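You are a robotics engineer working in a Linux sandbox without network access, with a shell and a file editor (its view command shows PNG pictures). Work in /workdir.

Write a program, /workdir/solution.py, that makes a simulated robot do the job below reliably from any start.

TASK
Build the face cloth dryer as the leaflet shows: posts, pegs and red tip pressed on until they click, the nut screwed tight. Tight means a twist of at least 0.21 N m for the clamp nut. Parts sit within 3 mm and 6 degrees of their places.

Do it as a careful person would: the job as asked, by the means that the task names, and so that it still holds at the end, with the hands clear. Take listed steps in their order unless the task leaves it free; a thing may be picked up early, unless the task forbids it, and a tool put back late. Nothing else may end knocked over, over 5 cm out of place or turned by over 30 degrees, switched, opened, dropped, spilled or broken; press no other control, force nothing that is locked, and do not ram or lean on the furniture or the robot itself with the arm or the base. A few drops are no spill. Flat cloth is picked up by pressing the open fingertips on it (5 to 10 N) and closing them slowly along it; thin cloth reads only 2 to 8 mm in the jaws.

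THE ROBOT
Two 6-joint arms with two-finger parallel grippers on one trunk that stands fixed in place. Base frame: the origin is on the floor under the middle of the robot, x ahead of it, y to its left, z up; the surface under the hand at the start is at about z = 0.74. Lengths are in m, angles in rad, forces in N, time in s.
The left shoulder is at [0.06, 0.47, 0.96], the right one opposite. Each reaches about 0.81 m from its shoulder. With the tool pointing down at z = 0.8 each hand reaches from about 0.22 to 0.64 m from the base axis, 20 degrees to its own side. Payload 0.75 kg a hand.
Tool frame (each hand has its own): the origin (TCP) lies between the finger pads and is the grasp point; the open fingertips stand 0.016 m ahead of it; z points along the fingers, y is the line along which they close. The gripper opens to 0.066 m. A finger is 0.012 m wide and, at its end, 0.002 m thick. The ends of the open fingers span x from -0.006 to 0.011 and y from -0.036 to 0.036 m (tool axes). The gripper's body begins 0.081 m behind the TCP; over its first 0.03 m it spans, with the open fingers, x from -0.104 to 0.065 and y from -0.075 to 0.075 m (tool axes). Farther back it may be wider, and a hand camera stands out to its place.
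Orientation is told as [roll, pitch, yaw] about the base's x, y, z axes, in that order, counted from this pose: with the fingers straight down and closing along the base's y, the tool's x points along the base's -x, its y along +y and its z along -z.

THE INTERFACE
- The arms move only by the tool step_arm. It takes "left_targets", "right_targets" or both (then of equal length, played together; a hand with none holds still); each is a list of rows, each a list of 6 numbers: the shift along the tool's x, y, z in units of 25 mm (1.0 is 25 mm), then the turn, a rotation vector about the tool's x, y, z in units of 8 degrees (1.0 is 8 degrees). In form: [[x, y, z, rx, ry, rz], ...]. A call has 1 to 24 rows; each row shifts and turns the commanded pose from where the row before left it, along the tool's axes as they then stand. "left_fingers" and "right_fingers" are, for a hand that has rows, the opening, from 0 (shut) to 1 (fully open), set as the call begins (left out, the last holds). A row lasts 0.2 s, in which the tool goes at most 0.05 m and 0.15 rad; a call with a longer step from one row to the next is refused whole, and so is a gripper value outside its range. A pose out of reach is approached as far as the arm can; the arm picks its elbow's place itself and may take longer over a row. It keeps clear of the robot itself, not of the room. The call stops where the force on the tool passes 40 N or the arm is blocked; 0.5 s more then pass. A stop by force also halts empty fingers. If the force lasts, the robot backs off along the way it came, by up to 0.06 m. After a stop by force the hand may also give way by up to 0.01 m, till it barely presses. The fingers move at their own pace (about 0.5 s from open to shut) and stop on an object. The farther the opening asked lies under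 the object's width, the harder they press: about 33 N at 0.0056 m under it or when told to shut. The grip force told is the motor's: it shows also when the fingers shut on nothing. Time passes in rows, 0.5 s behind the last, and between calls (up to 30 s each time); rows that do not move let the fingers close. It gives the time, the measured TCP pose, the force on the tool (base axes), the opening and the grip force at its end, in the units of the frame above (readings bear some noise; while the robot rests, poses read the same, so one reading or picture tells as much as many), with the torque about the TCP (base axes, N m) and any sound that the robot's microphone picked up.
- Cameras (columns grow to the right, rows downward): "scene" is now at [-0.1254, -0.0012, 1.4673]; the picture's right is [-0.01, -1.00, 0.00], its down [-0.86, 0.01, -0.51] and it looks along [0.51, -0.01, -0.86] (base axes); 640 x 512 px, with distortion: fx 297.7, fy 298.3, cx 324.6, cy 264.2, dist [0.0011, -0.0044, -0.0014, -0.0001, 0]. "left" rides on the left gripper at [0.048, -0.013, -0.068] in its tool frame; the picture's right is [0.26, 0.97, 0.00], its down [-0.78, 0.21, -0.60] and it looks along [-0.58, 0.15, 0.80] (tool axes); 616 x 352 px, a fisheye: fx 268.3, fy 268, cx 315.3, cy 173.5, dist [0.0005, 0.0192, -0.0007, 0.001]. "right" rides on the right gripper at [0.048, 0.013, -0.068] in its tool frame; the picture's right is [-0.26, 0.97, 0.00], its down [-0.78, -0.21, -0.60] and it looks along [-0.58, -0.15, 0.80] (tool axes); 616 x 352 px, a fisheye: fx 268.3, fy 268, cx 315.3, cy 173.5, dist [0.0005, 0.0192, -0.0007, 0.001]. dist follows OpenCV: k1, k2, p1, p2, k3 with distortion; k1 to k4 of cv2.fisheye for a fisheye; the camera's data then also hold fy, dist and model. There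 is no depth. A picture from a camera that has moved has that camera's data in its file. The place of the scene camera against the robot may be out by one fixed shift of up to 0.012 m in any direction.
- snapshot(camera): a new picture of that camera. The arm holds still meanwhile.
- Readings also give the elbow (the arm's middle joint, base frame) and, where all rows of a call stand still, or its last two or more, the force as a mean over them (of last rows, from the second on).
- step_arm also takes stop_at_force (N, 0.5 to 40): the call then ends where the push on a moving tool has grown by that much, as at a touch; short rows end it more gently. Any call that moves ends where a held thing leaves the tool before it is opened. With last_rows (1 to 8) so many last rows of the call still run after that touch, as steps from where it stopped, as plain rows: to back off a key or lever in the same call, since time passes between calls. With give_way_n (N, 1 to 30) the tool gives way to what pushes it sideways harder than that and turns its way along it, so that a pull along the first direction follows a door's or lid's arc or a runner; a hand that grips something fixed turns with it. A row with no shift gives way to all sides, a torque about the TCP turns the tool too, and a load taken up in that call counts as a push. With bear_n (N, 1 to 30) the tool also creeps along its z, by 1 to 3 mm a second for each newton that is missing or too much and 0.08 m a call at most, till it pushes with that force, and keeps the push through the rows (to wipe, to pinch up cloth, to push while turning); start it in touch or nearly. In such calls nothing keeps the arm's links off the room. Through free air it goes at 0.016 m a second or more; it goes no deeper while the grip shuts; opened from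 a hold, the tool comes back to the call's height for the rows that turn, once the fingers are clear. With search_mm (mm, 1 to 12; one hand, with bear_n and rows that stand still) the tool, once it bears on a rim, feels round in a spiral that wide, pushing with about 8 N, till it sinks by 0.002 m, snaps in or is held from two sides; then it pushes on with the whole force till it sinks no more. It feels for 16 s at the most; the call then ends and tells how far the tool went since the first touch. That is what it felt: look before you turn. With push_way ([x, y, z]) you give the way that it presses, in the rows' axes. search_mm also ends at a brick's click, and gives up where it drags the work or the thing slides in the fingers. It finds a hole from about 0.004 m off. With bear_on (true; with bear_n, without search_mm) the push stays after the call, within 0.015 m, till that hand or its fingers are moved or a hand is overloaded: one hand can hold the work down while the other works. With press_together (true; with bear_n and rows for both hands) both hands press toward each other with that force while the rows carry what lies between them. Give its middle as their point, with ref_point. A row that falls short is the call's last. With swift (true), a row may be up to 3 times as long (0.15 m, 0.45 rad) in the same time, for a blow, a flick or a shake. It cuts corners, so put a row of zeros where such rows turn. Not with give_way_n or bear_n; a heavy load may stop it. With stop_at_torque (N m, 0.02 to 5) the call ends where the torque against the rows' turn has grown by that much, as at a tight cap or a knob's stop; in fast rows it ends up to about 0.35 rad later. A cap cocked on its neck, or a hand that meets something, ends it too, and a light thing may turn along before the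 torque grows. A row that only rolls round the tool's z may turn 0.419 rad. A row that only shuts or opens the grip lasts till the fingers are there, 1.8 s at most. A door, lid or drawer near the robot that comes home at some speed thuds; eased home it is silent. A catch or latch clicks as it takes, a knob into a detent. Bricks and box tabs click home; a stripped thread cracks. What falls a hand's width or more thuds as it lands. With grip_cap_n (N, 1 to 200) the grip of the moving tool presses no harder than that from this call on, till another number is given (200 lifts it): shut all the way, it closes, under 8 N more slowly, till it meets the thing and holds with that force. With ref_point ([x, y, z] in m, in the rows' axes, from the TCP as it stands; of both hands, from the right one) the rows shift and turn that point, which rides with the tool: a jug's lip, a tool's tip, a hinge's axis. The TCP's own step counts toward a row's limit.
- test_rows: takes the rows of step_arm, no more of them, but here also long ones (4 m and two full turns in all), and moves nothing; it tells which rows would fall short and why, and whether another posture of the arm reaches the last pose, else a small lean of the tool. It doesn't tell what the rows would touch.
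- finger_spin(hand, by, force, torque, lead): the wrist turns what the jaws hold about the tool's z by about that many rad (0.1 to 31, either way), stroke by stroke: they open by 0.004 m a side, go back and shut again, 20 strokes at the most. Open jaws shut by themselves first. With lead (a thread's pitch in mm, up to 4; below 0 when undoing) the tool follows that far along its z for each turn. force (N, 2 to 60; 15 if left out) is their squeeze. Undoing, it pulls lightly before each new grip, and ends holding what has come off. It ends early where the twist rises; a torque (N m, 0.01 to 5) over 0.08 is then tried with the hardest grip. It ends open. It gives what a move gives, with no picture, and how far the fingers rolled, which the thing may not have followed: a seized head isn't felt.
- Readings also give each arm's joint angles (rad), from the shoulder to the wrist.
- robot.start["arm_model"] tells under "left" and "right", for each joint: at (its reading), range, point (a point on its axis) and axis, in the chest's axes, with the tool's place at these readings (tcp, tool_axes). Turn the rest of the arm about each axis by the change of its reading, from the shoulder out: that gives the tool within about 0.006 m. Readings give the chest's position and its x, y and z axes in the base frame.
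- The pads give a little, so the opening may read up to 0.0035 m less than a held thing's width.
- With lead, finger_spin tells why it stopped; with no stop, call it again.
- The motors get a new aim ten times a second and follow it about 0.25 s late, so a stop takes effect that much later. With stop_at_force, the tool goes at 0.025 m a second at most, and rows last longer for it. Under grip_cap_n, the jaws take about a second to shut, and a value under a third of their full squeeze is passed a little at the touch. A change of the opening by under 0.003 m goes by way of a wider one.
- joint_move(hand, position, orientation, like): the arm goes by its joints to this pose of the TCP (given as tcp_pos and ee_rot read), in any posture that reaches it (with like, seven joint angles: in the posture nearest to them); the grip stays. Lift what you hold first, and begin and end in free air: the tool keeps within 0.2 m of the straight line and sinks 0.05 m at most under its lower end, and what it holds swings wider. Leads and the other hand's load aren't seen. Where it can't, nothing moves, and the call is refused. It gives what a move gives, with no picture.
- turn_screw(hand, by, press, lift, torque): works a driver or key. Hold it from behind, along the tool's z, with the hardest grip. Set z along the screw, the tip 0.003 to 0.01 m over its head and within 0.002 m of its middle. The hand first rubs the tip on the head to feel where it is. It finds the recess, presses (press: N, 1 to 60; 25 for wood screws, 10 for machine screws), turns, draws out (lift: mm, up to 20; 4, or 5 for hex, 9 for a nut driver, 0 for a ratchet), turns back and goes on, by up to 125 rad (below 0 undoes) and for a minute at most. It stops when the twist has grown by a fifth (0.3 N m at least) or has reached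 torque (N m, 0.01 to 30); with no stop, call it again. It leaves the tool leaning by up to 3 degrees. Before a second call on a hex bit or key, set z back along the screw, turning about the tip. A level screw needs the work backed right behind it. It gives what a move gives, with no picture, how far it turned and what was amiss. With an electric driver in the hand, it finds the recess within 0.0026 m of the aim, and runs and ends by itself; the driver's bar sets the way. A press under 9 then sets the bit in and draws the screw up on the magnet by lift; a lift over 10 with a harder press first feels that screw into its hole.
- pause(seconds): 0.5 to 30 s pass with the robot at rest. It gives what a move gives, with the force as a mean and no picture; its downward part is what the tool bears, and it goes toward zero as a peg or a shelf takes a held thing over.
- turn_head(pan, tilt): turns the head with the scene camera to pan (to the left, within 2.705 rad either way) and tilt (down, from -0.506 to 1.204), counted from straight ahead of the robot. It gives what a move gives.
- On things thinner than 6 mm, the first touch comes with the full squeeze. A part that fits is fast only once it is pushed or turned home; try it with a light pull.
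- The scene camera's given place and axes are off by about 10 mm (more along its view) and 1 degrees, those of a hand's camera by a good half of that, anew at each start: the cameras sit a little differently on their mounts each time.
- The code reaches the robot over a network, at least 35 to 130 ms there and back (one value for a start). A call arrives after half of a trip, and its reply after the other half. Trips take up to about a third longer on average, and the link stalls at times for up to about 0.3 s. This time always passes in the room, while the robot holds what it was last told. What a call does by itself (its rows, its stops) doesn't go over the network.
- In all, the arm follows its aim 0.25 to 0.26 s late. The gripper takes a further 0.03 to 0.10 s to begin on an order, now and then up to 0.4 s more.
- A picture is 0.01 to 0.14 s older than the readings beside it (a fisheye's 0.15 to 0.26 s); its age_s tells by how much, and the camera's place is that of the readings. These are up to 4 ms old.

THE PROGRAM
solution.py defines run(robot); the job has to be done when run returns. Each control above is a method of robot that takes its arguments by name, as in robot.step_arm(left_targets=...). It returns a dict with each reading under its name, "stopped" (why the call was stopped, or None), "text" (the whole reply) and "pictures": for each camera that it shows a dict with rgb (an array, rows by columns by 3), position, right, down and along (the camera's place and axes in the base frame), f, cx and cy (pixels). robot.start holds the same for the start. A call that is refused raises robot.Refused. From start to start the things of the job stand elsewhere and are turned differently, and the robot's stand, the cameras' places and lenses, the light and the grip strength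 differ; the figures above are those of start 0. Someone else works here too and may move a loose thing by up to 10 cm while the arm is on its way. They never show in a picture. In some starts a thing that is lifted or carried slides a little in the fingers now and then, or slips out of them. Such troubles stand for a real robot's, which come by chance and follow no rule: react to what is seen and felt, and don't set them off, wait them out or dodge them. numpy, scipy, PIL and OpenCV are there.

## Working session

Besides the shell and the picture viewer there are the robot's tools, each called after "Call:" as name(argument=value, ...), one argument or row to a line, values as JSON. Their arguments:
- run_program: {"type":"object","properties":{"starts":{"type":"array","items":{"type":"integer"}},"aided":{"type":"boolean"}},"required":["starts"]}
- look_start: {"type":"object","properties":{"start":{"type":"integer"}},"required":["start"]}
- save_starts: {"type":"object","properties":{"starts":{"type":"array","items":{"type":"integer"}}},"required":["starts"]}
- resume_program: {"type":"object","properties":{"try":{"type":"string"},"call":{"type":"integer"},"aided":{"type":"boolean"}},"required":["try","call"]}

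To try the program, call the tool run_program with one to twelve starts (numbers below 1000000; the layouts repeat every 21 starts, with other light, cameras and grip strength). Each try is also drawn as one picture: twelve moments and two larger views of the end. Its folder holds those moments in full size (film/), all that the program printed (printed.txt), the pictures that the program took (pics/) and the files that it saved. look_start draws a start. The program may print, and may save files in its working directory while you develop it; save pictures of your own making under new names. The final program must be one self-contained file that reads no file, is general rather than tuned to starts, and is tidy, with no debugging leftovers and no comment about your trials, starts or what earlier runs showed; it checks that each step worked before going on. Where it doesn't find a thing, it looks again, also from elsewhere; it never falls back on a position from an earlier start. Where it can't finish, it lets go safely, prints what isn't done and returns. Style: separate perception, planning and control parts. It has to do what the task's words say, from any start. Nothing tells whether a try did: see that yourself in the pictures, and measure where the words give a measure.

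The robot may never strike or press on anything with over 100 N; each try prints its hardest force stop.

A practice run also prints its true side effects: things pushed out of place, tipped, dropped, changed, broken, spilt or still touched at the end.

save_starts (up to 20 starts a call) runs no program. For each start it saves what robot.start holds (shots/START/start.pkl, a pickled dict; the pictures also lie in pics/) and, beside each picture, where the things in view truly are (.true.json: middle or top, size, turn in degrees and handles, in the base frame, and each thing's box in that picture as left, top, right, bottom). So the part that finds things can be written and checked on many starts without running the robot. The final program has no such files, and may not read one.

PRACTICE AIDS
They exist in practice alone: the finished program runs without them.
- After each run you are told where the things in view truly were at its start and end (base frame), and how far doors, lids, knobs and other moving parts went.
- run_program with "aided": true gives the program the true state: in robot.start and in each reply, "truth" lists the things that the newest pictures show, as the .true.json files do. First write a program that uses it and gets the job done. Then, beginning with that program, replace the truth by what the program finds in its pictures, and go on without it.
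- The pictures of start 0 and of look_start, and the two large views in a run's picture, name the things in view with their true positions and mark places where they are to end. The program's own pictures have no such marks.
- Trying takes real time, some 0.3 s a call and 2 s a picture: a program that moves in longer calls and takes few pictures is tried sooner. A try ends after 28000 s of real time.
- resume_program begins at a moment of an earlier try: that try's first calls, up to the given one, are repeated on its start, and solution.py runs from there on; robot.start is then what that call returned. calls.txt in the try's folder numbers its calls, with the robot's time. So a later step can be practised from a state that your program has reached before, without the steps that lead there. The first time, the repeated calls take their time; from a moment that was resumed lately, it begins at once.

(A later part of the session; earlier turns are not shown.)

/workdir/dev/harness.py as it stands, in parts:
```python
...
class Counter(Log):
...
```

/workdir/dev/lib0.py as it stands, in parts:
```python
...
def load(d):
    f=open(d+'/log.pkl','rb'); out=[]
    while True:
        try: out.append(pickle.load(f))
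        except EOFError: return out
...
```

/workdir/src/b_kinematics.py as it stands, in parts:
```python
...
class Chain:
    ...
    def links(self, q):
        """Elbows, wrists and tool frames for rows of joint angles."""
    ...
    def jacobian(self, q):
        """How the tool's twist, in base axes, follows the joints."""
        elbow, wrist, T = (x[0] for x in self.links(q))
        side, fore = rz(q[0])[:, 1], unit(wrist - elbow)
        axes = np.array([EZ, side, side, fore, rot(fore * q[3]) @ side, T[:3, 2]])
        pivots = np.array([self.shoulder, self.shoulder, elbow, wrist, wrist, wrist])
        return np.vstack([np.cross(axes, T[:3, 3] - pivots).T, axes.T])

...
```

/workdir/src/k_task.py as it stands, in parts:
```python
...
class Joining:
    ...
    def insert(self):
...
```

```bash
cd /workdir; for d in runs/021* runs/022* runs/023* runs/020* runs/019*; do echo $d $(stat -c %y $d/n0 2>/dev/null| cut -c12-19) $(stat -c %y $d/log.pkl | cut -c12-19) $(wc -l < $d/calls.txt) $(grep -c snapshot $d/calls.txt) $(tail -1 $d/calls.txt | cut -c1-60); done; python - <<'E'
import sys; sys.path.insert(0,'/workdir/dev')
from lib0 import *
import collections,glob
for d in sorted(glob.glob('/workdir/runs/021*'))[:3]:
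    L=load(d); t=0; C=collections.Counter(); N=collections.Counter()
    for n,k,r in L:
        if 'time' in r: C[n]+=r['time']-t; t=r['time']
        N[n]+=1
    print(d,{k:(N[k],round(C[k])) for k in N})
    print([ (k, type(v).__name__) for k,v in L[50][2].items()], list(L[50][2].get('pictures',{}).keys()))
E
```

```text
runs/021_start0 07:49:30 08:26:41 688 141 688 1138.3 s step_arm
runs/021_start2 07:50:00 08:21:17 569 109 569 869.8 s step_arm
runs/021_start4 07:49:30 08:39:11 861 193 861 1519.1 s snapshot
runs/021_start5 07:50:00 08:37:23 1056 195 1056 1502.5 s snapshot
runs/021_start6 07:49:29 08:20:54 593 114 593 848.0 s step_arm
runs/021_start8 07:49:29 08:31:49 899 265 899 1666.8 s step_arm
runs/022_start0 08:52:02 08:55:34 148 0 148 208.8 s pause
runs/023_start0 08:56:40 09:00:01 178 0 178 228.8 s joint_move
runs/020_start1 06:38:43 06:41:16 44 15 44 92.9 s step_arm
runs/020_start10 06:37:38 06:45:41 73 27 73 169.8 s step_arm
runs/020_start11 06:37:41 06:45:51 77 27 77 187.1 s step_arm
runs/020_start12 06:38:41 06:48:22 145 50 145 307.7 s step_arm
runs/020_start2 06:36:24 06:44:17 74 27 74 171.0 s step_arm
runs/020_start3 06:37:34 06:40:34 44 15 44 83.3 s step_arm
runs/020_start4 06:36:22 06:40:08 47 15 47 89.0 s step_arm
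runs/020_start5 06:36:23 06:50:03 171 62 171 384.0 s step_arm
runs/020_start6 06:36:24 06:54:04 245 84 245 547.6 s step_arm
runs/020_start7 06:38:37 06:53:59 252 86 252 537.0 s step_arm
runs/020_start8 06:38:39 06:41:01 47 15 47 79.5 s step_arm
runs/020_start9 06:37:37 06:40:31 41 15 41 77.8 s step_arm
runs/019_start0 06:00:39 06:28:52 853 174 853 1375.2 s step_arm
/workdir/runs/021_start0 {'start': (1, 0), 'joint_move': (21, 26), 'step_arm': (525, 1111), 'turn_head': (1, 1), 'snapshot': (141, 0)}
[('stopped', 'NoneType'), ('text', 'str'), ('time', 'float'), ('left_tcp_pos', 'list'), ('left_ee_rot', 'list'), ('left_force', 'list'), ('left_wrist_torque', 'list'), ('left_opening', 'float'), ('left_grasp_force', 'float'), ('left_joint angles', 'list'), ('left_elbow', 'list'), ('right_tcp_pos', 'list'), ('right_ee_rot', 'list'), ('right_force', 'list'), ('right_wrist_torque', 'list'), ('right_opening', 'float'), ('right_grasp_force', 'float'), ('right_joint angles', 'list'), ('right_elbow', 'list'), ("left joints allow a turn about the tool's z of", 'list'), ('chest position', 'list'), ('chest axes', 'list'), ('head pan, tilt', 'list'), ('pictures', 'dict')] []
/workdir/runs/021_start2 {'start': (1, 0), 'joint_move': (15, 19), 'step_arm': (443, 828), 'turn_head': (1, 1), 'snapshot': (109, 0), 'finger_spin': (1, 22)}
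[('stopped', 'NoneType'), ('text', 'str'), ('time', 'float'), ('left_tcp_pos', 'list'), ('left_ee_rot', 'list'), ('left_force', 'list'), ('left_wrist_torque', 'list'), ('left_opening', 'float'), ('left_grasp_force', 'float'), ('left_joint angles', 'list'), ('left_elbow', 'list'), ('right_tcp_pos', 'list'), ('right_ee_rot', 'list'), ('right_force', 'list'), ('right_wrist_torque', 'list'), ('right_opening', 'float'), ('right_grasp_force', 'float'), ('right_joint angles', 'list'), ('right_elbow', 'list'), ("right joints allow a turn about the tool's z of", 'list'), ('chest position', 'list'), ('chest axes', 'list'), ('head pan, tilt', 'list'), ('pictures', 'dict')] []
/workdir/runs/021_start4 {'start': (1, 0), 'joint_move': (15, 16), 'step_arm': (647, 1319), 'turn_head': (1, 1), 'snapshot': (193, 0), 'finger_spin': (5, 182)}
[('stopped', 'NoneType'), ('text', 'str'), ('time', 'float'), ('left_tcp_pos', 'list'), ('left_ee_rot', 'list'), ('left_force', 'list'), ('left_mean force', 'list'), ('left_wrist_torque', 'list'), ('left_opening', 'float'), ('left_grasp_force', 'float'), ('left_joint angles', 'list'), ('left_elbow', 'list'), ('right_tcp_pos', 'list'), ('right_ee_rot', 'list'), ('right_force', 'list'), ('right_mean force', 'list'), ('right_wrist_torque', 'list'), ('right_opening', 'float'), ('right_grasp_force', 'float'), ('right_joint angles', 'list'), ('right_elbow', 'list'), ("right joints allow a turn about the tool's z of", 'list'), ('chest position', 'list'), ('chest axes', 'list'), ('head pan, tilt', 'list'), ('pictures', 'dict')] []
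```

```bash
cd /workdir/dev; cat > t70.py <<'E'
from harness import *
D=pickle.load(open('/workdir/v/jd.pkl','rb'))
D=[x for x in D if x['ok'] and x['tag'] not in ('stir','press','lower','drive') and not x['fing']]
def feats(ch,q):
    el,wr,T=(x[0] for x in ch.links(q)); J=ch.jacobian(q); p=T[:3,3]
    g=lambda pt:(J.T@np.r_[EZ,np.cross(pt-p,EZ)])
    return g(el),g(wr),g(wr+0.1*T[:3,2]),np.array([g(p+0.1*T[:3,0])-g(p)])[0]
X=[];Y=[];S=[];M=[]
for x in D:
    X.append(feats(x['ch'],x['q'])); Y.append(x['a']-x['q']); S.append(np.sign(x['q']-x['q0'])); M.append(np.abs(x['q']-x['q0']))
X=np.array(X);Y=np.array(Y)*1e3;S=np.array(S);M=np.array(M); H=np.array([x['d']+x['h'] for x in D])
def fit(A,y):
    w=np.ones(len(y))
    for _ in range(10):
        c=np.linalg.lstsq(A*w[:,None],y*w,rcond=None)[0]; r=y-A@c; s=1.48*np.median(np.abs(r)); w=1/np.sqrt(1+(r/2/s)**2)
    return c,s,r
for j in range(6):
  for lo,hi in ((.004,.05),(.05,9)):
    k=(M[:,j]>lo)&(M[:,j]<hi); s=S[k,j]; g=X[k,2,j]; one=np.ones(k.sum())
    A=np.c_[one,s]; c0,s0,_=fit(A,Y[k,j])
    if j==0: print(j,k.sum(),c0,'%.2f'%s0); continue
    if j==5: g=X[k,3,j]
    A=np.c_[one,g,s,s*np.abs(g)]; c,s1,r=fit(A,Y[k,j])
    A2=np.c_[A,X[k,0,j]*(j==1),X[k,1,j]*(j in(1,2)),X[k,3,j]*(j!=5)]; c2,s2,_=fit(A2,Y[k,j])
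    print(j,k.sum(),c0,'%.2f'%s0,'| g',c,'%.2f'%s1,'| all',c2,'%.2f'%s2,'g range',np.percentile(g,[5,95]))
    if j in(1,2) and lo<.01: print('   per run/hand',[(round(np.median(r[(H[k]==h)&(s>0)]),1),round(np.median(r[(H[k]==h)&(s<0)]),1)) for h in sorted(set(H))])
E
python t70.py 2>&1 | sed 's/np.float64//g'
```

```text
numpy/_core/fromnumeric.py:3860: RuntimeWarning: Mean of empty slice.
  return _methods._mean(a, axis=axis, dtype=dtype,
numpy/_core/_methods.py:144: RuntimeWarning: invalid value encountered in scalar divide
  ret = ret.dtype.type(ret / rcount)
0 264 [-1.765  2.   ] 5.47
0 375 [-0.021  0.149] 4.93
1 475 [-19.487  13.757] 6.02 | g [-1.094 38.219  0.145 28.083] 5.39 | all [ -4.075  34.879   1.632  25.446  24.545 -13.535   2.765] 5.32 g range [-0.603 -0.329]
   per run/hand [((-0.5), (-0.8)), ((4.4), (7.2)), ((-0.2), (1.9)), ((-0.3), (5.6)), ((0.7), (2.6)), ((0.9), (5.4)), ((-3.0), (-3.6)), ((1.0), (nan)), ((-0.6), (3.0)), ((1.1), (-0.6)), ((0.3), (-1.6)), ((2.1), (1.1))]
1 582 [-17.74   12.388] 8.47 | g [ 3.018 47.585 -2.971 36.275] 5.67 | all [-1.181  5.423  0.601 29.141 24.313 24.128 -5.534] 5.44 g range [-0.583 -0.177]
2 873 [-7.121  7.034] 9.74 | g [-0.907 23.132  7.4   -1.3  ] 10.04 | all [  7.318 -12.939   7.351  -1.518   0.     69.338 -10.401] 10.00 g range [-0.35  -0.201]
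   per run/hand [((3.0), (5.8)), ((-9.1), (-8.5)), ((-12.0), (-9.6)), ((-0.4), (4.4)), ((0.2), (-0.2)), ((-21.1), (-12.6)), ((5.3), (7.2)), ((-5.8), (-2.8)), ((3.7), (6.9)), ((-6.6), (6.0)), ((4.5), (9.8)), ((-3.9), (-0.8))]
2 456 [-8.613  8.204] 10.24 | g [ -6.214   8.62   13.08  -16.989] 9.94 | all [ -5.703  13.701  12.601 -15.293   0.     -7.778 -25.745] 9.98 g range [-0.368 -0.216]
3 731 [3.335 0.526] 7.03 | g [ 2.789 67.103  0.066 31.869] 6.21 | all [  2.773  51.353   0.072  30.654   0.      0.    -29.017] 5.95 g range [-0.032  0.068]
3 387 [0.96  2.981] 6.89 | g [ 0.519 60.658  2.172 19.23 ] 5.09 | all [ 0.51  60.133  2.159 18.661  0.     0.     3.91 ] 5.20 g range [-0.058  0.058]
4 758 [-1.714  1.754] 7.99 | g [-0.771 67.387  1.793  2.864] 7.64 | all [-0.805 67.604  1.803  2.672  0.     0.     0.693] 7.66 g range [-0.072  0.036]
4 617 [-1.282  3.593] 6.90 | g [ -0.615  38.073   3.81  -13.281] 6.74 | all [ -1.109  39.122   3.701 -13.254   0.      0.     13.013] 6.77 g range [-0.078  0.043]
5 772 [-5.399  1.279] 7.90 | g [ -5.308  58.501   1.392 -21.856] 7.91 | all [ -5.308  58.501   1.392 -21.856   0.      0.      0.   ] 7.91 g range [-0.008  0.01 ]
5 443 [-0.926  1.861] 8.70 | g [-0.987 19.3    1.307 25.939] 8.87 | all [-0.987 19.3    1.307 25.939  0.     0.     0.   ] 8.87 g range [-0.059  0.071]
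```

```bash
cd /workdir/dev; python - <<'E'
from lib0 import *
for d in ('021_start4','021_start2'):
  L=load('/workdir/runs/'+d)
  for i,(n,k,r) in enumerate(L):
    if n=='finger_spin':
        h=k['hand']; p=[x for x in L[:i] if 'time' in x[2] and h+'_joint angles' in x[2]][-1][2]
        print(d,i,k['by'],'%.0f'%(r['time']-p['time']),p[h+'_joint angles'],p.get(h+" joints allow a turn about the tool's z of"),'z',p[h+'_tcp_pos'],r[h+'_tcp_pos'],[l[:200] for l in r['text'].split('\n') if not l.startswith(('left','right','chest','head','time','stops so'))])
E
grep -n -A12 "pick nut" ../runs/021_start4/notes.txt | cut -c1-170 | head -30; grep -A1 -E "SPIN" ../runs/021_start4/notes.txt | grep joint | cut -c1-200
```

```text
021_start4 828 6.3 31 [0.901, 0.447, 0.0, 0.911, 0.04, 1.777, 1.002] [1.92, -4.014] z [0.3504, -0.0901, 1.0684] [0.3513, -0.0903, 1.108] ['stopped: the force on the tool changed by as much as was asked; the commanded pose is now the measured one', 'fingers rolled: 1.571', 'strokes: 2']
021_start4 836 12.6 44 [0.909, 0.422, 0.0, 0.984, 0.026, 1.723, 2.213] [0.698, -5.236] z [0.3481, -0.0917, 1.0584] [0.3508, -0.0924, 1.098] ['stopped: the force on the tool changed by as much as was asked; the commanded pose is now the measured one', 'fingers rolled: 0.035', 'strokes: 2']
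021_start4 843 25 39 [0.909, 0.407, 0.0, 1.002, 0.026, 1.705, 2.443] [0.524, -5.411] z [0.3478, -0.0923, 1.0607] [0.3491, -0.0944, 1.1052] ['stopped: the force on the tool changed by as much as was asked; the commanded pose is now the measured one', 'fingers rolled: 0.733', 'strokes: 1']
021_start4 850 25 30 [0.908, 0.421, 0.0, 0.984, 0.024, 1.719, 1.77] [1.222, -4.712] z [0.3491, -0.0917, 1.059] [0.349, -0.0912, 1.0583] ['fingers rolled: 1.623', 'strokes: 4', 'stopped: the arm has no room for the strokes']
021_start4 858 25 38 [0.911, 0.419, 0.0, 0.99, 0.021, 1.716, 3.039] [0.0, -5.934] z [0.3484, -0.0911, 1.059] [0.3508, -0.0944, 1.0828] ['stopped: the force on the tool changed by as much as was asked; the commanded pose is now the measured one', 'fingers rolled: 0.017', 'strokes: 1']
021_start2 558 6.3 22 [0.934, 0.539, 0.0, 0.737, 0.063, 1.883, -0.12] [2.793, -3.142] z [0.3414, 0.0698, 1.0744] [0.3418, 0.0649, 1.0684] ['heard: thud', 'fingers rolled: 2.443', 'strokes: 2', 'stopped: the grip shut on nothing']
301:[772 1238s 98c]  pick nut 0.58 right [[inf, 0.57]]
302-[776 1250s 99c]   look nut 0.73 [-0.   0.3 -0.1  0.6 -0.   0.4]
303-[781 1256s 99c]   grip nut right miss [-0.2  0.3  0.6] width 30.9/31.0
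304-[787 1265s 100c]   joint [0.66 0.84] [ 0.7  0.8  0.4 -0.1  0.   0.4] [ 0.8  1.3 -1.6  0.3  0.3  2.6] astray [-1.  -0.6 35.9 -0.5 -0.5 -2.2]
305-[790 1266s 100c]   joint [0.65 0.77] [-0.6  0.1  0.5  0.5  1.2  0. ] [ 1.3 -0.  -0.4 -0.  -0.1  0.1] astray [-3.  -1.3 26.8 -0.1  1.5 -0.1]
306-[792 1269s 100c]   before [ 0.2  0.  27.6 -0.2 -0.3  0.2]
307-[793 1270s 100c]   lower  [ 0.1 -0.  27.3  1.1 -0.5 -0.1]
308-[794 1275s 100c]   stir   [ 0.6 -0.1 27.1  1.1 -0.8  0. ]
309-[795 1279s 100c]   stir   [-2.  -0.3 17.2 -0.1  0.   0.4]
310-[797 1279s 100c]   joint [0.67 0.82] [ 0.7 -0.1 -0.8  0.  -1.3  0.1] [-0.5 -0.3  1.4  0.   0.2  0.3] astray [-0.7 -1.9 14.5 -0.  -1.4  0.1]
311-[800 1281s 100c]   joint [0.63 0.84] [-0.6  0.1  0.6 -0.1  1.2  0. ] [ 0.8 -0.1 -0.5 -0.   0.   0.3] astray [-0.6 -1.8 29.8 -0.1  0.8 -0.2]
312-[801 1282s 100c]   before [-0.2 -0.3 26.4 -0.1 -0.1 -0.2]
313-[802 1284s 100c]   lower  [-0.5  0.  26.2  0.8 -0.3 -0.1]
[831 1346s 102c]   joint [0.8  0.82] [-2.6 -1.4 -7.5 -0.  -0.8 -0. ] [-0.9  0.2 -0.7  0.3 -0.6 -0.1] astray [-0.1 -0.8  7.6 -0.4 -0.2  0.1]
[839 1396s 102c]   joint [0.71 0.82] [-0.3 -2.2  2.1 -0.5 -0.3  0.1] [-0.2 -1.  -0.3  0.1 -0.1  0.3] astray [ 0.3 -1.   7.5 -0.6 -0.2 -0.2]
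[846 1440s 102c]   joint [0.77 0.74] [ 0.9  0.1  4.6 -0.2 -0.4 -0.1] [ 0.4  0.3 -0.4 -0.2  0.2  0.1] astray [ 0.1 -0.6  7.6  0.  -0.6 -0.2]
[853 1476s 103c]   joint [0.7  0.79] [-1.  -1.4  4.9 -0.2 -0.7 -0. ] [-0.3 -0.2  0.3  0.  -0.   0. ] astray [-0.5 -1.1  7.2 -0.2 -0.7 -0.1]
[861 1519s 103c]   joint [0.75 0.84] [-0.5 -0.8  4.9  0.2 -0.2 -0.1] [-0.3 -0.5 -0.3 -0.  -0.   0.2] astray [-0.1 -0.3  7.4  0.2 -0.2 -0.2]
```

```bash
cd /workdir; cat src/e_search.py
```

```text
# ======================================================================
# Perception: finding things in pictures
# ======================================================================

def grid(low, high, spacing):
    axes = [np.arange(a, b + spacing / 2, spacing) for a, b in zip(low, high)]
    return np.stack(np.meshgrid(*axes, indexing="ij"), -1)


def rotations(vectors):
    return Rotation.from_rotvec(vectors).as_matrix()


def ground_at(places, bodies, table):
    """The height of the table, or of a board among these bodies, at these places."""
    ground = np.full(places.shape[:-1], table)
    for board in (body for body in bodies if body.colour == "wood"):
        local = apply(inv(board.pose), places)[..., :2]
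        ground[((local > board.shape.low[:2] + 2 * MM) & (local < board.shape.high[:2] - 2 * MM)).all(-1)] = board.pose[2, 3]
    return ground


def balance_white(rig, pictures, table):
    """Set the rig's white to the shade of the bare table."""
    points = grid([0.3, -0.55, table], [0.8, 0.55, table], 8 * MM).reshape(-1, 3)
    shades = []
    for picture in pictures:
        pixels = picture.project(points)
        shades.append(picture.lookup(cv2.blur(picture.rgb, (5, 5)), pixels[picture.lookup(picture.clear, pixels)]) + 4.0)
    shades = np.vstack(shades)
    tint = np.log(shades[:, [0, 2]] / shades[:, 1:2])
    plain = (np.abs(tint - [-0.05, -0.1]) < [0.35, 0.25]).all(1)
    plain &= shades[:, 1] > 0.6 * np.percentile(shades[plain, 1], 80)
    plain &= np.abs(tint[:, 0] - np.percentile(tint[plain, 0], 30)) < 0.03
    rig.white = np.median(shades[plain], 0)
    for picture in pictures:
        picture.refresh()


def covered(picture, bodies, grow=2):
    """The mask of all that these bodies take up in the picture; of a board, only its sockets count."""
    mask = np.zeros(picture.clear.shape, np.uint8)
    to_camera = inv(picture.pose)
    for body in bodies:
        for skin in body.shape.coarse_skins[:-1 if body.colour == "wood" else None]:
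            seen = apply(to_camera @ body.pose, skin)
            seen = seen[seen[:, 2] > 0.1 * np.linalg.norm(seen, axis=1)]
            if len(seen) > 2:
                cv2.fillConvexPoly(mask, cv2.convexHull(picture.pixels(seen).round().astype(np.int32)), 1)
    return cv2.dilate(mask, np.ones((2 * grow + 1,) * 2, np.uint8)) > 0


class Judge:
    """Rates rival poses of a body by how much of its colour they cover and how many edges they match."""

    def __init__(self, pictures, body, others):
        self.pictures, self.others, self.gains = pictures, [other for other in others if other is not body], []
        near = [other for other in self.others if np.linalg.norm(other.middle - body.middle) < 0.25]
        for picture in pictures if body.colour else ():
            shows = picture.colour(body.colour)
            alike = covered(picture, [other for other in near if other.colour == body.colour], 0)
            before = covered(picture, [other for other in in_the_way(picture, body, near) if not behind(picture, other, body)])
            self.gains.append((picture, (shows * ~alike - (1 - shows) * ~before) * picture.clear))

    def coverage(self, trials):
        totals = np.array([sum(gain[covered(picture, [trial], 0)].sum() for picture, gain in self.gains) for trial in trials])
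        return totals / max(totals.max(), 1)

    def merits(self, trials):
        return self.coverage(trials) + [support(self.pictures, trial, self.others)[0] for trial in trials]

    def reconsider(self, body):
        """Give the body that one of its lookalike poses which explains the pictures best."""
        trials = [body.moved(body.pose @ change) for change in body.shape.lookalikes]
        best = trials[:1] + [trials[1 + i] for i in np.argsort(-self.coverage(trials)[1:])[:3]]
        for trial in best[1:]:
            Fit(self.pictures, {trial: spread(3, 8)}, self.others, steady=True).run((), (3, 2, 1.5, 1.2))
        body.pose = best[np.argmax(self.merits(best) + 0.03 * np.eye(len(best))[0])].pose


def behind(picture, body, other):
    eye = picture.pose[:3, 3]
    return np.linalg.norm(body.middle - eye) > np.linalg.norm(other.middle - eye) + body.shape.radius


def find_boards(picture, table, size=(317 * MM, 266 * MM), cell=4 * MM):
    """Frames at the middles of the two wooden boards, the left one first; None if not both show."""
    peaks = []
    plane = grid([-0.45, -0.9, 0], [0.45, 0.9, 0], cell)[:, :, 0]
    inner, outer = (tuple(int((side + grown) / cell) | 1 for side in size[::-1]) for grown in (0, 0.04))
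    for yaw in np.arange(-30, 31, 1.5) * DEG:
        points = apply(frame(rz(yaw), (0.55, 0, table + 8 * MM)), plane)
        pixels = picture.project(points.reshape(-1, 3)).reshape(*plane.shape[:2], 2)
        gain = (picture.lookup(picture.colour("wood"), pixels) - picture.lookup(picture.colour("table"), pixels))
        gain = gain * picture.lookup(picture.clear, pixels)
        within, around = (cv2.boxFilter(gain, -1, box, normalize=False) for box in (inner, outer))
        score = within / np.prod(inner) - (around - within) / (np.prod(outer) - np.prod(inner))
        for _ in range(2):
            best = np.unravel_index(score.argmax(), score.shape)
            peaks.append((score[best], frame(rz(yaw), points[best])))
            score[:, max(best[1] - inner[0], 0):best[1] + inner[0]] = -1
    peaks.sort(key=lambda peak: -peak[0])
    second = next(peak for peak in peaks if np.linalg.norm((peak[1] - peaks[0][1])[:3, 3]) > size[1])
    return sorted([peaks[0][1], second[1]], key=lambda T: -T[1, 3]) if second[0] > 0.6 else None


def find_leaflet(picture, shape, table, rack):
    """The pose behind the rack at which the card's face best covers white, with bare table round it."""
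    _, y1, z1 = shape.high
    slope = shape.corners[0][shape.corners[0][:, 2].argmax(), 0] / z1
    face = np.array([[z * slope, y, z] for z in np.linspace(0.01, z1 / 2, 5) for y in np.linspace(0.01 - y1, y1 - 0.01, 15)])
    around = np.array([[-0.012, y, 0] for y in np.linspace(-y1, y1, 20)] +
                      [[x, side * (y1 + 0.03), 0] for x in np.linspace(0, 0.06, 5) for side in (1, -1)])
    white, places = picture.colour("white"), grid([0.3, -0.2, 0], [0.5, 0.08, 0], 6 * MM).reshape(-1, 3)
    places = places + [*rack[:2, 3], table]
    best = (0, None)
    for yaw in np.arange(-14, 15, 2) * DEG:
        share = [picture.lookup(white, picture.project((places[:, None] + probes @ rz(yaw).T).reshape(-1, 3)))
                 .reshape(len(places), -1).mean(1) for probes in (face, around)]
        score = share[0] - 0.5 * share[1]
        if score.max() > best[0]:
            best = (score.max(), frame(rz(yaw), places[score.argmax()]))
    return best[1]


def find_table_edge(pictures, guess, span):
    """A frame on the table's edge, with its x pointing into the table, from one that is roughly so."""
    plane = grid([-0.1, span[0], 0], [0.1, span[1], 0], 2 * MM)[:, ::10, 0]
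    shows, sees = np.zeros(plane.shape[:2]), np.full(plane.shape[:2], 1e-3)
    for picture in pictures:
        pixels = picture.project(apply(guess, plane.reshape(-1, 3))).reshape(*plane.shape[:2], 2)
        shade = picture.lookup(picture.luma_chroma[..., 0], pixels) / picture.rig.white.mean()
        sees += picture.lookup(picture.clear, pixels)
        shows += picture.lookup(picture.clear, pixels) * ramp(shade, 0.4, 0.7)
    total = np.cumsum(shows / sees, 0)
    step = (total[16:] - 2 * total[8:-8] + total[:-16]) / 8 * (sees[:-16] > 0.5)
    x, y, _ = plane[step.argmax(0) + 8, np.arange(plane.shape[1])][step.max(0) > 0.4].T
    if len(x) < 6:
        return None
    slope = theilslopes(x, y)[0]
    return guess @ frame(rz(-slope), (np.median(x - slope * y), 0, 0))


class Finder:
    """Finds loose things of one shape and colour in a few pictures.

    The pictures vote on which cells of space hold the colour, poses are tried against these cells,
    and the best ones are fitted to the edges in the pictures, which confirm them or not.
    """

    CELL = 1.5 * MM
    LIKELY, CERTAIN = 0.5, 0.65

    def __init__(self, pictures, known, table, rng):
        self.pictures, self.known, self.table, self.rng = pictures, list(known), table, rng

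    def _weights(self, picture, points, pixels):
        return picture.lookup(self._free[picture], pixels) * ramp(np.linalg.norm(points - picture.pose[:3, 3], axis=1), 0.75, 0.25)

    def _votes(self, colour, points, pictures):
        shows, sees = np.zeros(len(points)), np.zeros(len(points))
        for picture in pictures:
            pixels = picture.project(points)
            weight = self._weights(picture, points, pixels)
            sees += weight
            shows += weight * picture.lookup(picture.colour(colour), pixels)
        return (shows / (sees + 0.15)) ** 2

    def _patches(self, colour, low, high):
        """Boxes on the table over which the colour shows, the largest first."""
        plane = grid([*low, 0], [*high, 0], 4 * MM)[:, :, 0]
        layers = [self._votes(colour, plane.reshape(-1, 3) + EZ * (self.table + height * MM), self.pictures)
                  for height in (6, 16, 28)]
        marked = (np.max(layers, 0).reshape(plane.shape[:2]) > 0.4).astype(np.uint8)
        count, labels = cv2.connectedComponents(cv2.dilate(marked, np.ones((5, 5), np.uint8)))
        patches = [plane[(labels == i) & (marked > 0)] for i in range(1, count)]
        return sorted((patch for patch in patches if len(patch) > 4), key=len, reverse=True)

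    def _guesses(self, body, patch, upright):
        """The few distinct poses that best fill the patch's cells."""
        shape, rng = body.shape, self.rng
        cell = max(self.CELL, shape.radius / 25)
        low = np.r_[patch.min(0)[:2] - 0.02, self.table - 0.015]
        cells = grid(low, np.r_[patch.max(0)[:2] + 0.02, self.table + 0.07], cell)
        patch = patch + EZ * self.table
        pictures = sorted(self.pictures, key=lambda p: -self._weights(p, patch, p.project(patch)).sum())[:6]
        coarse = self._votes(body.colour, cells[::2, ::2, ::2].reshape(-1, 3), pictures) > 0.1
        near = binary_dilation(coarse.reshape(cells[::2, ::2, ::2].shape[:3]))
        near = near[np.ix_(*(np.arange(n) // 2 for n in cells.shape[:3]))]
        filled = np.zeros(near.shape)
        filled[near] = self._votes(body.colour, cells[near], pictures)
        filled[[0, -1]] = filled[:, [0, -1]] = filled[:, :, [0, -1]] = 0
        seeds = cells[(filled > 0.4) & (cells[..., 2] > self.table) & (cells[..., 2] < self.table + 0.05)]
        if len(seeds) < 5:
            return []
        inner, shell = shape.probes
        probes, ground = np.vstack([inner, shell]), ground_at(cells[:, :, 0], self.known, self.table)
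        worth = np.r_[np.full(len(inner), 1 / len(inner)), np.full(len(shell), -0.5 / len(shell))]

        def score(R, p):
            if len(p) > 2000:
                return np.concatenate([score(R[i:i + 2000], p[i:i + 2000]) for i in range(0, len(p), 2000)])
            at = probes @ R.transpose(0, 2, 1) + p[:, None]
            i, j, k = np.clip(((at - low) / cell + 0.5).astype(int), 0, np.array(filled.shape) - 1).transpose(2, 0, 1)
            lowest = (at[..., 2] - ground[i, j])[:, :len(inner)].min(1)
            astray = 0.3 * ramp(lowest, 0, -6 * MM) + 0.2 * ramp(lowest, 5 * MM, 20 * MM) + 3 * (p[:, 2] - self.table - 0.015)
            astray = astray + upright * (ramp(R[:, 2, 2], 0.95, 0.8) + 0.1 * ramp(R[:, 2, 2], 1, 0.95) ** 0.5)
            return filled[i, j, k] @ worth - astray

        count = 4000 if upright else 30000
        rests = shape.rests[:1] if upright else shape.rests
        R = rotations(rng.uniform(-np.pi, np.pi, (count, 1)) * EZ) @ rests[rng.integers(len(rests), size=count)]
        R = rotations(rng.normal(size=(count, 3)) * rng.choice([0, 0.1, 0.3], (count, 1))) @ R
        p = seeds[rng.integers(len(seeds), size=count)] - (R @ inner[rng.integers(len(inner), size=count), :, None])[..., 0]
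        scores = score(R, p)
        for keep, size in ((500, 5), (350, 4), (250, 3), (180, 2), (120, 1.5), (90, 1), (70, 0.7)):
            keep //= 4 if upright else 1
            best = np.argsort(-scores)[:keep]
            steps = rng.normal(size=(keep, 24, 6)) * size * MM * (rng.random((keep, 24, 6)) < 0.5)
            steps[:, 0] = 0
            turns = (steps[..., 3:] * shape.turn_scale).reshape(-1, 3)
            R, p = R[best].repeat(24, 0) @ rotations(turns), p[best].repeat(24, 0) + steps[..., :3].reshape(-1, 3)
            scores = score(R, p)
            winners = scores.reshape(keep, 24).argmax(1) + 24 * np.arange(keep)
            R, p, scores = R[winners], p[winners], scores[winners]
        guesses = []
        for i in np.argsort(-scores):
            pose = frame(R[i], p[i]) @ shift(*-shape.middle)
            if scores[i] > max(0.3, scores.max() - 0.15) and all(shape.differs(pose, other) for other in guesses):
                guesses.append(pose)
        return guesses[:3]

    def _confirmed(self, body, guesses):
        """The best of the guesses once fitted to the edges, and the share of these that the pictures confirm."""
        trials = [body.moved(pose) for pose in guesses]
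        pictures = best_pictures(self.pictures, trials[0], 4)
        judge, jitters = Judge(pictures, trials[0], self.known), [picture.jitter for picture in pictures]
        for trial in trials:
            Fit(pictures, {trial: spread(4, 5 if body.kind.stands else 8)}, self.known, steady=True).run((5, 3), (2.5, 2, 1.5, 1.2))
            judge.reconsider(trial)
        trials.append(body.moved(guesses[0]))
        Fit(pictures, {trials[-1]: spread(3, 5)}, self.known, steady=True).lock_on(self.rng).run((), (1.2,))
        best = trials[judge.merits(trials).argmax()]
        Fit(pictures, {best: spread(1, 2)}, self.known, jitter=3).run((), (2, 1.5, 1.2))
        share, count = support(pictures, best, self.known)
        for picture, jitter in zip(pictures, jitters):
            picture.jitter = jitter
        return share * min(1, count / 40), best.pose

    def find(self, bodies, low, high, upright=False):
        """Give poses to as many of these like bodies as show between two corners."""
        waiting, weak, colour = list(bodies), [], bodies[0].colour
        self._free = {picture: picture.clear & ~covered(picture, picture.other_hands) for picture in self.pictures}
        self._mask(self.known, colour)
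        patches = self._patches(colour, low, high)
        while patches and waiting:
            patch, body = patches.pop(0), waiting[0]
            guesses = self._guesses(body, patch, upright) if len(patch) * (4 * MM) ** 2 > 0.25 * body.shape.least_shadow else []
            share, pose = self._confirmed(body, guesses) if guesses else (0, None)
            if share < self.CERTAIN:
                weak.append((share, pose))
                continue
            self._take(waiting, pose)
            rest = patch[body.shape.distance(apply(inv(pose), np.c_[patch[:, :2], np.full(len(patch), body.middle[2])])) > 6 * MM]
            if len(rest) > 4:
                patches.insert(0, rest)
        for share, pose in sorted(weak, key=lambda trial: -trial[0]):
            if waiting and share > self.LIKELY:
                self._take(waiting, pose)

    def _mask(self, bodies, colour):
        """Leave out the pixels that known bodies explain, or in which they may hide the colour."""
        for picture, free in self._free.items():
            free &= ~covered(picture, [body for body in bodies if body.colour in (colour, "white", None) or colour not in TINTS])
            free &= ~covered(picture, bodies, 1) | (picture.colour(colour) > 0.5)

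    def _take(self, waiting, pose):
        body = waiting.pop(0)
        body.pose = pose
        self.known.append(body)
        self._mask([body], body.colour)


def best_pictures(pictures, body, count):
    """The pictures that show most of the body, and largest."""
    points = apply(body.pose, body.shape.probes[0] + body.shape.middle)
    worth = [p.lookup(p.clear, p.project(points)).mean() ** 2 / np.linalg.norm(p.pose[:3, 3] - body.middle)
             for p in pictures]
    return [pictures[i] for i in np.argsort(worth)[::-1][:count] if worth[i] > 0]
```

```bash
cd /workdir; grep -n "def support" -A22 src/d_vision.py; grep -n "^class Picture" -A32 src/d_vision.py; grep -n "^class Fit" -A22 src/d_vision.py; grep -n "^def \|^class \|^import\|^from" src/a_geometry.py | cut -c1-110; grep -n "TINTS =" -A8 src/d_vision.py
```

```text
433:def support(pictures, body, others=()):
434-    """The share of a body's visible edges that the pictures confirm, and how many were visible."""
435-    confirmed = visible = 0
436-    for picture in pictures:
437-        edges = Edges(picture, body.shape, body.pose, in_the_way(picture, body, others))
438-        if len(edges):
439-            found, weight = picture.find_edges(edges.pixels, edges.normals, 1.5)
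440-            weight = weight * (np.abs(found) < 0.8)
441-            if body.colour not in (None, "white", "wood"):
442-                within = picture.lookup(picture.colour(body.colour), edges.pixels - 2 * edges.normals)
443-                weight = weight * np.where(edges.outline, ramp(within, 0.1, 0.4), 1)
444-            confirmed, visible = confirmed + weight @ edges.shares(body.middle) * len(edges), visible + len(edges)
445-    return confirmed / max(visible, 1), visible
61:class Picture:
62-    """A picture with its lens, its colours, and the parts of the robot that are in the way."""
63-
64-    def __init__(self, data, rig, joints_read=None, opening=0.0, other_hands=()):
65-        self.rgb, self.rig, self.joints_read, self.opening = data["rgb"], rig, joints_read, opening
66-        self.focal = np.array([data["f"], data.get("fy", data["f"])])
67-        self.middle = np.array([data["cx"], data["cy"]])
68-        self.warp, self.fisheye = np.array(data["dist"]), data["model"] == "fisheye"
69-        self.size = np.array(self.rgb.shape[1::-1])
70-        self.other_hands = list(other_hands)
71-        self.jitter = np.zeros(6)
72-        self.luma_chroma = cv2.cvtColor(self.rgb.astype(np.float32), cv2.COLOR_RGB2YCrCb)
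73-        self.refresh()
74-
75-    def refresh(self):
76-        """Redo what depends on the rig: the colour maps and the mask of the hand's own fingers."""
77-        self._colours, self._nearness = {}, None
78-        self.in_lens = np.ones(self.rgb.shape[:2], bool)
79-        if self.fisheye:
80-            lit = np.argwhere(cv2.blur(self.rgb.max(2), (3, 3)) > 30)[::7, ::-1]
81-            v, u = np.indices(self.in_lens.shape)
82-            reach = min(np.linalg.norm(lit - self.middle, axis=1).max(initial=0), 1.15 * self.focal[0]) - 6
83-            self.in_lens = np.hypot(u - self.middle[0], v - self.middle[1]) < reach
84-        self.in_lens[:3], self.in_lens[-3:], self.in_lens[:, :3], self.in_lens[:, -3:] = (False,) * 4
85-        self.clear = self.in_lens & ~self._fingers() if self.rig.chain else self.in_lens
86-
87-    def _fingers(self):
88-        mask = np.zeros(self.rgb.shape[:2], np.uint8)
89-        for side in finger_frames(self.opening):
90-            for outline in FINGER_SKINS:
91-                seen = apply(inv(self.rig.mount) @ side, outline)
92-                pixels = self.pixels(seen[seen[:, 2] > 2 * MM])
93-                if len(pixels) > 2:
305:class Fit:
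306-    """A joint least-squares fit of bodies, and if asked of the rigs, to the edges in some pictures.
307-
308-    Each body comes with the covariance of its pose, about its middle. Each picture may be off its
309-    rig's prediction by a small jitter, but for the anchor, in whose frame the result is then exact.
310-    """
311-
312-    JITTER = np.array([0.3 * MM] * 3 + [0.1 * DEG] * 3)
313-    SAMPLES_WORTH = 60
314-
315-    def __init__(self, pictures, doubts, others=(), rigs=(), anchor=None, steady=False, jitter=1):
316-        self.pictures, self.bodies, self.others, self.rigs = list(pictures), list(doubts), list(others), list(rigs)
317-        self.first_poses = [self._centred(body) for body in self.bodies]
318-        blocks = [np.linalg.inv(doubts[body]) for body in self.bodies]
319-        self.loose = [] if steady else [p for p in self.pictures if p is not anchor]
320-        blocks += [np.diag((jitter * self.JITTER) ** -2)] * len(self.loose)
321-        blocks += [np.diag(rig.sigma ** -2) for rig in self.rigs]
322-        ends = np.cumsum([len(block) for block in blocks])
323-        self.columns = {id(thing): np.arange(end - len(block), end)
324-                        for thing, block, end in zip(self.bodies + self.loose + self.rigs, blocks, ends)}
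325-        self.prior = block_diag(*blocks)
326-        self.information = self.prior
327-        self.unmatched = []
1:from contextlib import contextmanager
2:from functools import cached_property
3:from itertools import islice, product
5:import cv2
6:import numpy as np
7:from scipy.linalg import block_diag
8:from scipy.ndimage import binary_dilation
9:from scipy.sparse.csgraph import dijkstra
10:from scipy.spatial import ConvexHull, cKDTree
11:from scipy.spatial.transform import Rotation
12:from scipy.stats import theilslopes
23:def unit(v):
28:def rot(vector):
33:def rotvec(R):
42:def rx(a):
47:def ry(a):
52:def rz(a):
57:def frame(R=None, p=None):
66:def shift(x=0.0, y=0.0, z=0.0):
70:def inv(T):
74:def apply(T, points):
78:def apply_each(frames, point):
82:def nudge(T, twist):
87:def offset(A, B):
92:def raised(T, height):
96:def wrap(angle, period=2 * np.pi):
100:def heading(v):
104:def angle_between(a, b):
108:def turn_onto(a, b):
116:def regular(corners, radius, phase=0.0):
121:def hexagon(across_flats):
126:def rectangle(x0, x1, y0, y1):
130:def thinned(points, spacing):
141:class Shape:
7:TINTS = ("teal", "yellow", "red")
8-
9-
10-class Rig:
11-    """Where a camera truly is. A hand's rig also knows the errors of its arm's readings.
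12-
13-    Its errors: six joint offsets, a shift of the base, and a twist of the camera on its mount.
14-    """
15-
```

```bash
cd /workdir; cat dev/mock.py; cp -r src /workdir/v/src_ctx7
```

```text
"""kinematic mock: mock.py START... ; log in /workdir/v/mock_N.txt"""
from harness import *
def mocked(s,tag='w',d='/workdir/v'):
    B=offline(d,'%s%s'%(tag,s)); W=B.world; T=[0]; B.T=T; B.worst=[]
    B.width=0
    def put(sv,q):
        h=sv.hand; h.joints=q
        if h.load: h.load.pose=h.tool@inv(h.grip)
    for sv in B.servos.values():
        sv.usual_trail=lambda q:np.zeros((2,6)); sv.forget_aim()
        def play(aims,opening=None,sv=sv,**k):
            h=sv.hand; way=np.vstack([np.linspace(a,b,int(np.abs(b-a)@h.SWEEP/.006)+2) for a,b in zip([sv.aim]+list(aims),aims)])
            if opening is not None: h.opening=opening
            ob=[b for b in W.obstacles(h.load,h.other.load,B.target)+h.other.bodies()]
            tools=h.tools(way); r=h.link_room(way,ob,gripper_room(tools,h.opening,ob))
            if r.min()<-.5*MM:
                i=r.argmin(); who=[b.name for b in ob if h.link_room(way[i:i+1],[b],gripper_room(tools[i:i+1],h.opening,[b]))[0]<-.5*MM]; core.note('## HIT',h.name,who,'%.1f'%(r.min()/MM)); B.worst.append(who[0])
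            if not np.isfinite(h.strain(way)).all(): core.note('## STRAIN',h.name,way[~np.isfinite(h.strain(way))][0])
            T[0]+=.6+.2*sum(max(1,np.abs(b-a).max()/.135) for a,b in zip([sv.aim]+list(aims),aims)); sv.aim=aims[-1]; put(sv,aims[-1])
        def jump(aim,sv=sv): play([aim],sv=sv); sv.aim_known=True; return True
        def fingers(o,sv=sv): sv.hand.opening=o or B.width; T[0]+=1.2
        def press(point,forces,tools=None,sv=sv):
            T[0]+=.6+.2*len(forces)
            if tools: sv._postures(tools); B.link.clicks+=1
        def spin(**k): T[0]+=20; return 'head pan\n'
        sv._play,sv._jump,sv.fingers,sv.press,sv.spin=play,jump,fingers,press,spin
    B.target=None; c=B.close_on
    def close_on(hand,part,a,span,gap,i): B.width,B.target=part.kind.widths[i],part; return c(hand,part,a,span,gap,i)
    B.close_on=close_on
    def picture(h): T[0]+=.3
    B.link.picture=picture; B.scout.measure=lambda p,d,**k:[.9]*len(d); B.scout.search_missing=lambda *a:None
    return B
if __name__=='__main__':
  for s in sys.argv[1:]:
    out=open('/workdir/v/mock_%s.txt'%s,'w',buffering=1); B=mocked(s); W=B.world; t0=time.process_time(); tr=[]; B.PATIENCE=3
    core.note=lambda *w:print('[%.0fs %.0fc]'%(B.T[0],time.process_time()-t0),*w,file=out)
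    def pr(*w): core.note('!!',*w); tr.append(str(w[-1])); pickle.dump(dict(state(B),start=B.link.robot.start,n=0),open('/workdir/v/ck_t%s.pkl'%s,'wb'))
    core.print=pr
    try: B.build()
    except Exception: core.note(traceback.format_exc()); tr.append(traceback.format_exc()[-200:])
    txt=open('/workdir/v/mock_%s.txt'%s).read()
    print(s,'%.0fs %.0fc'%(B.T[0],time.process_time()-t0),'open',[(n,len(p)) for n,p in W.open_steps()][:1],'meets',txt.count('meet '),'looks',txt.count('look '),'hits',B.worst,sorted(set(tr)),flush=True)
```

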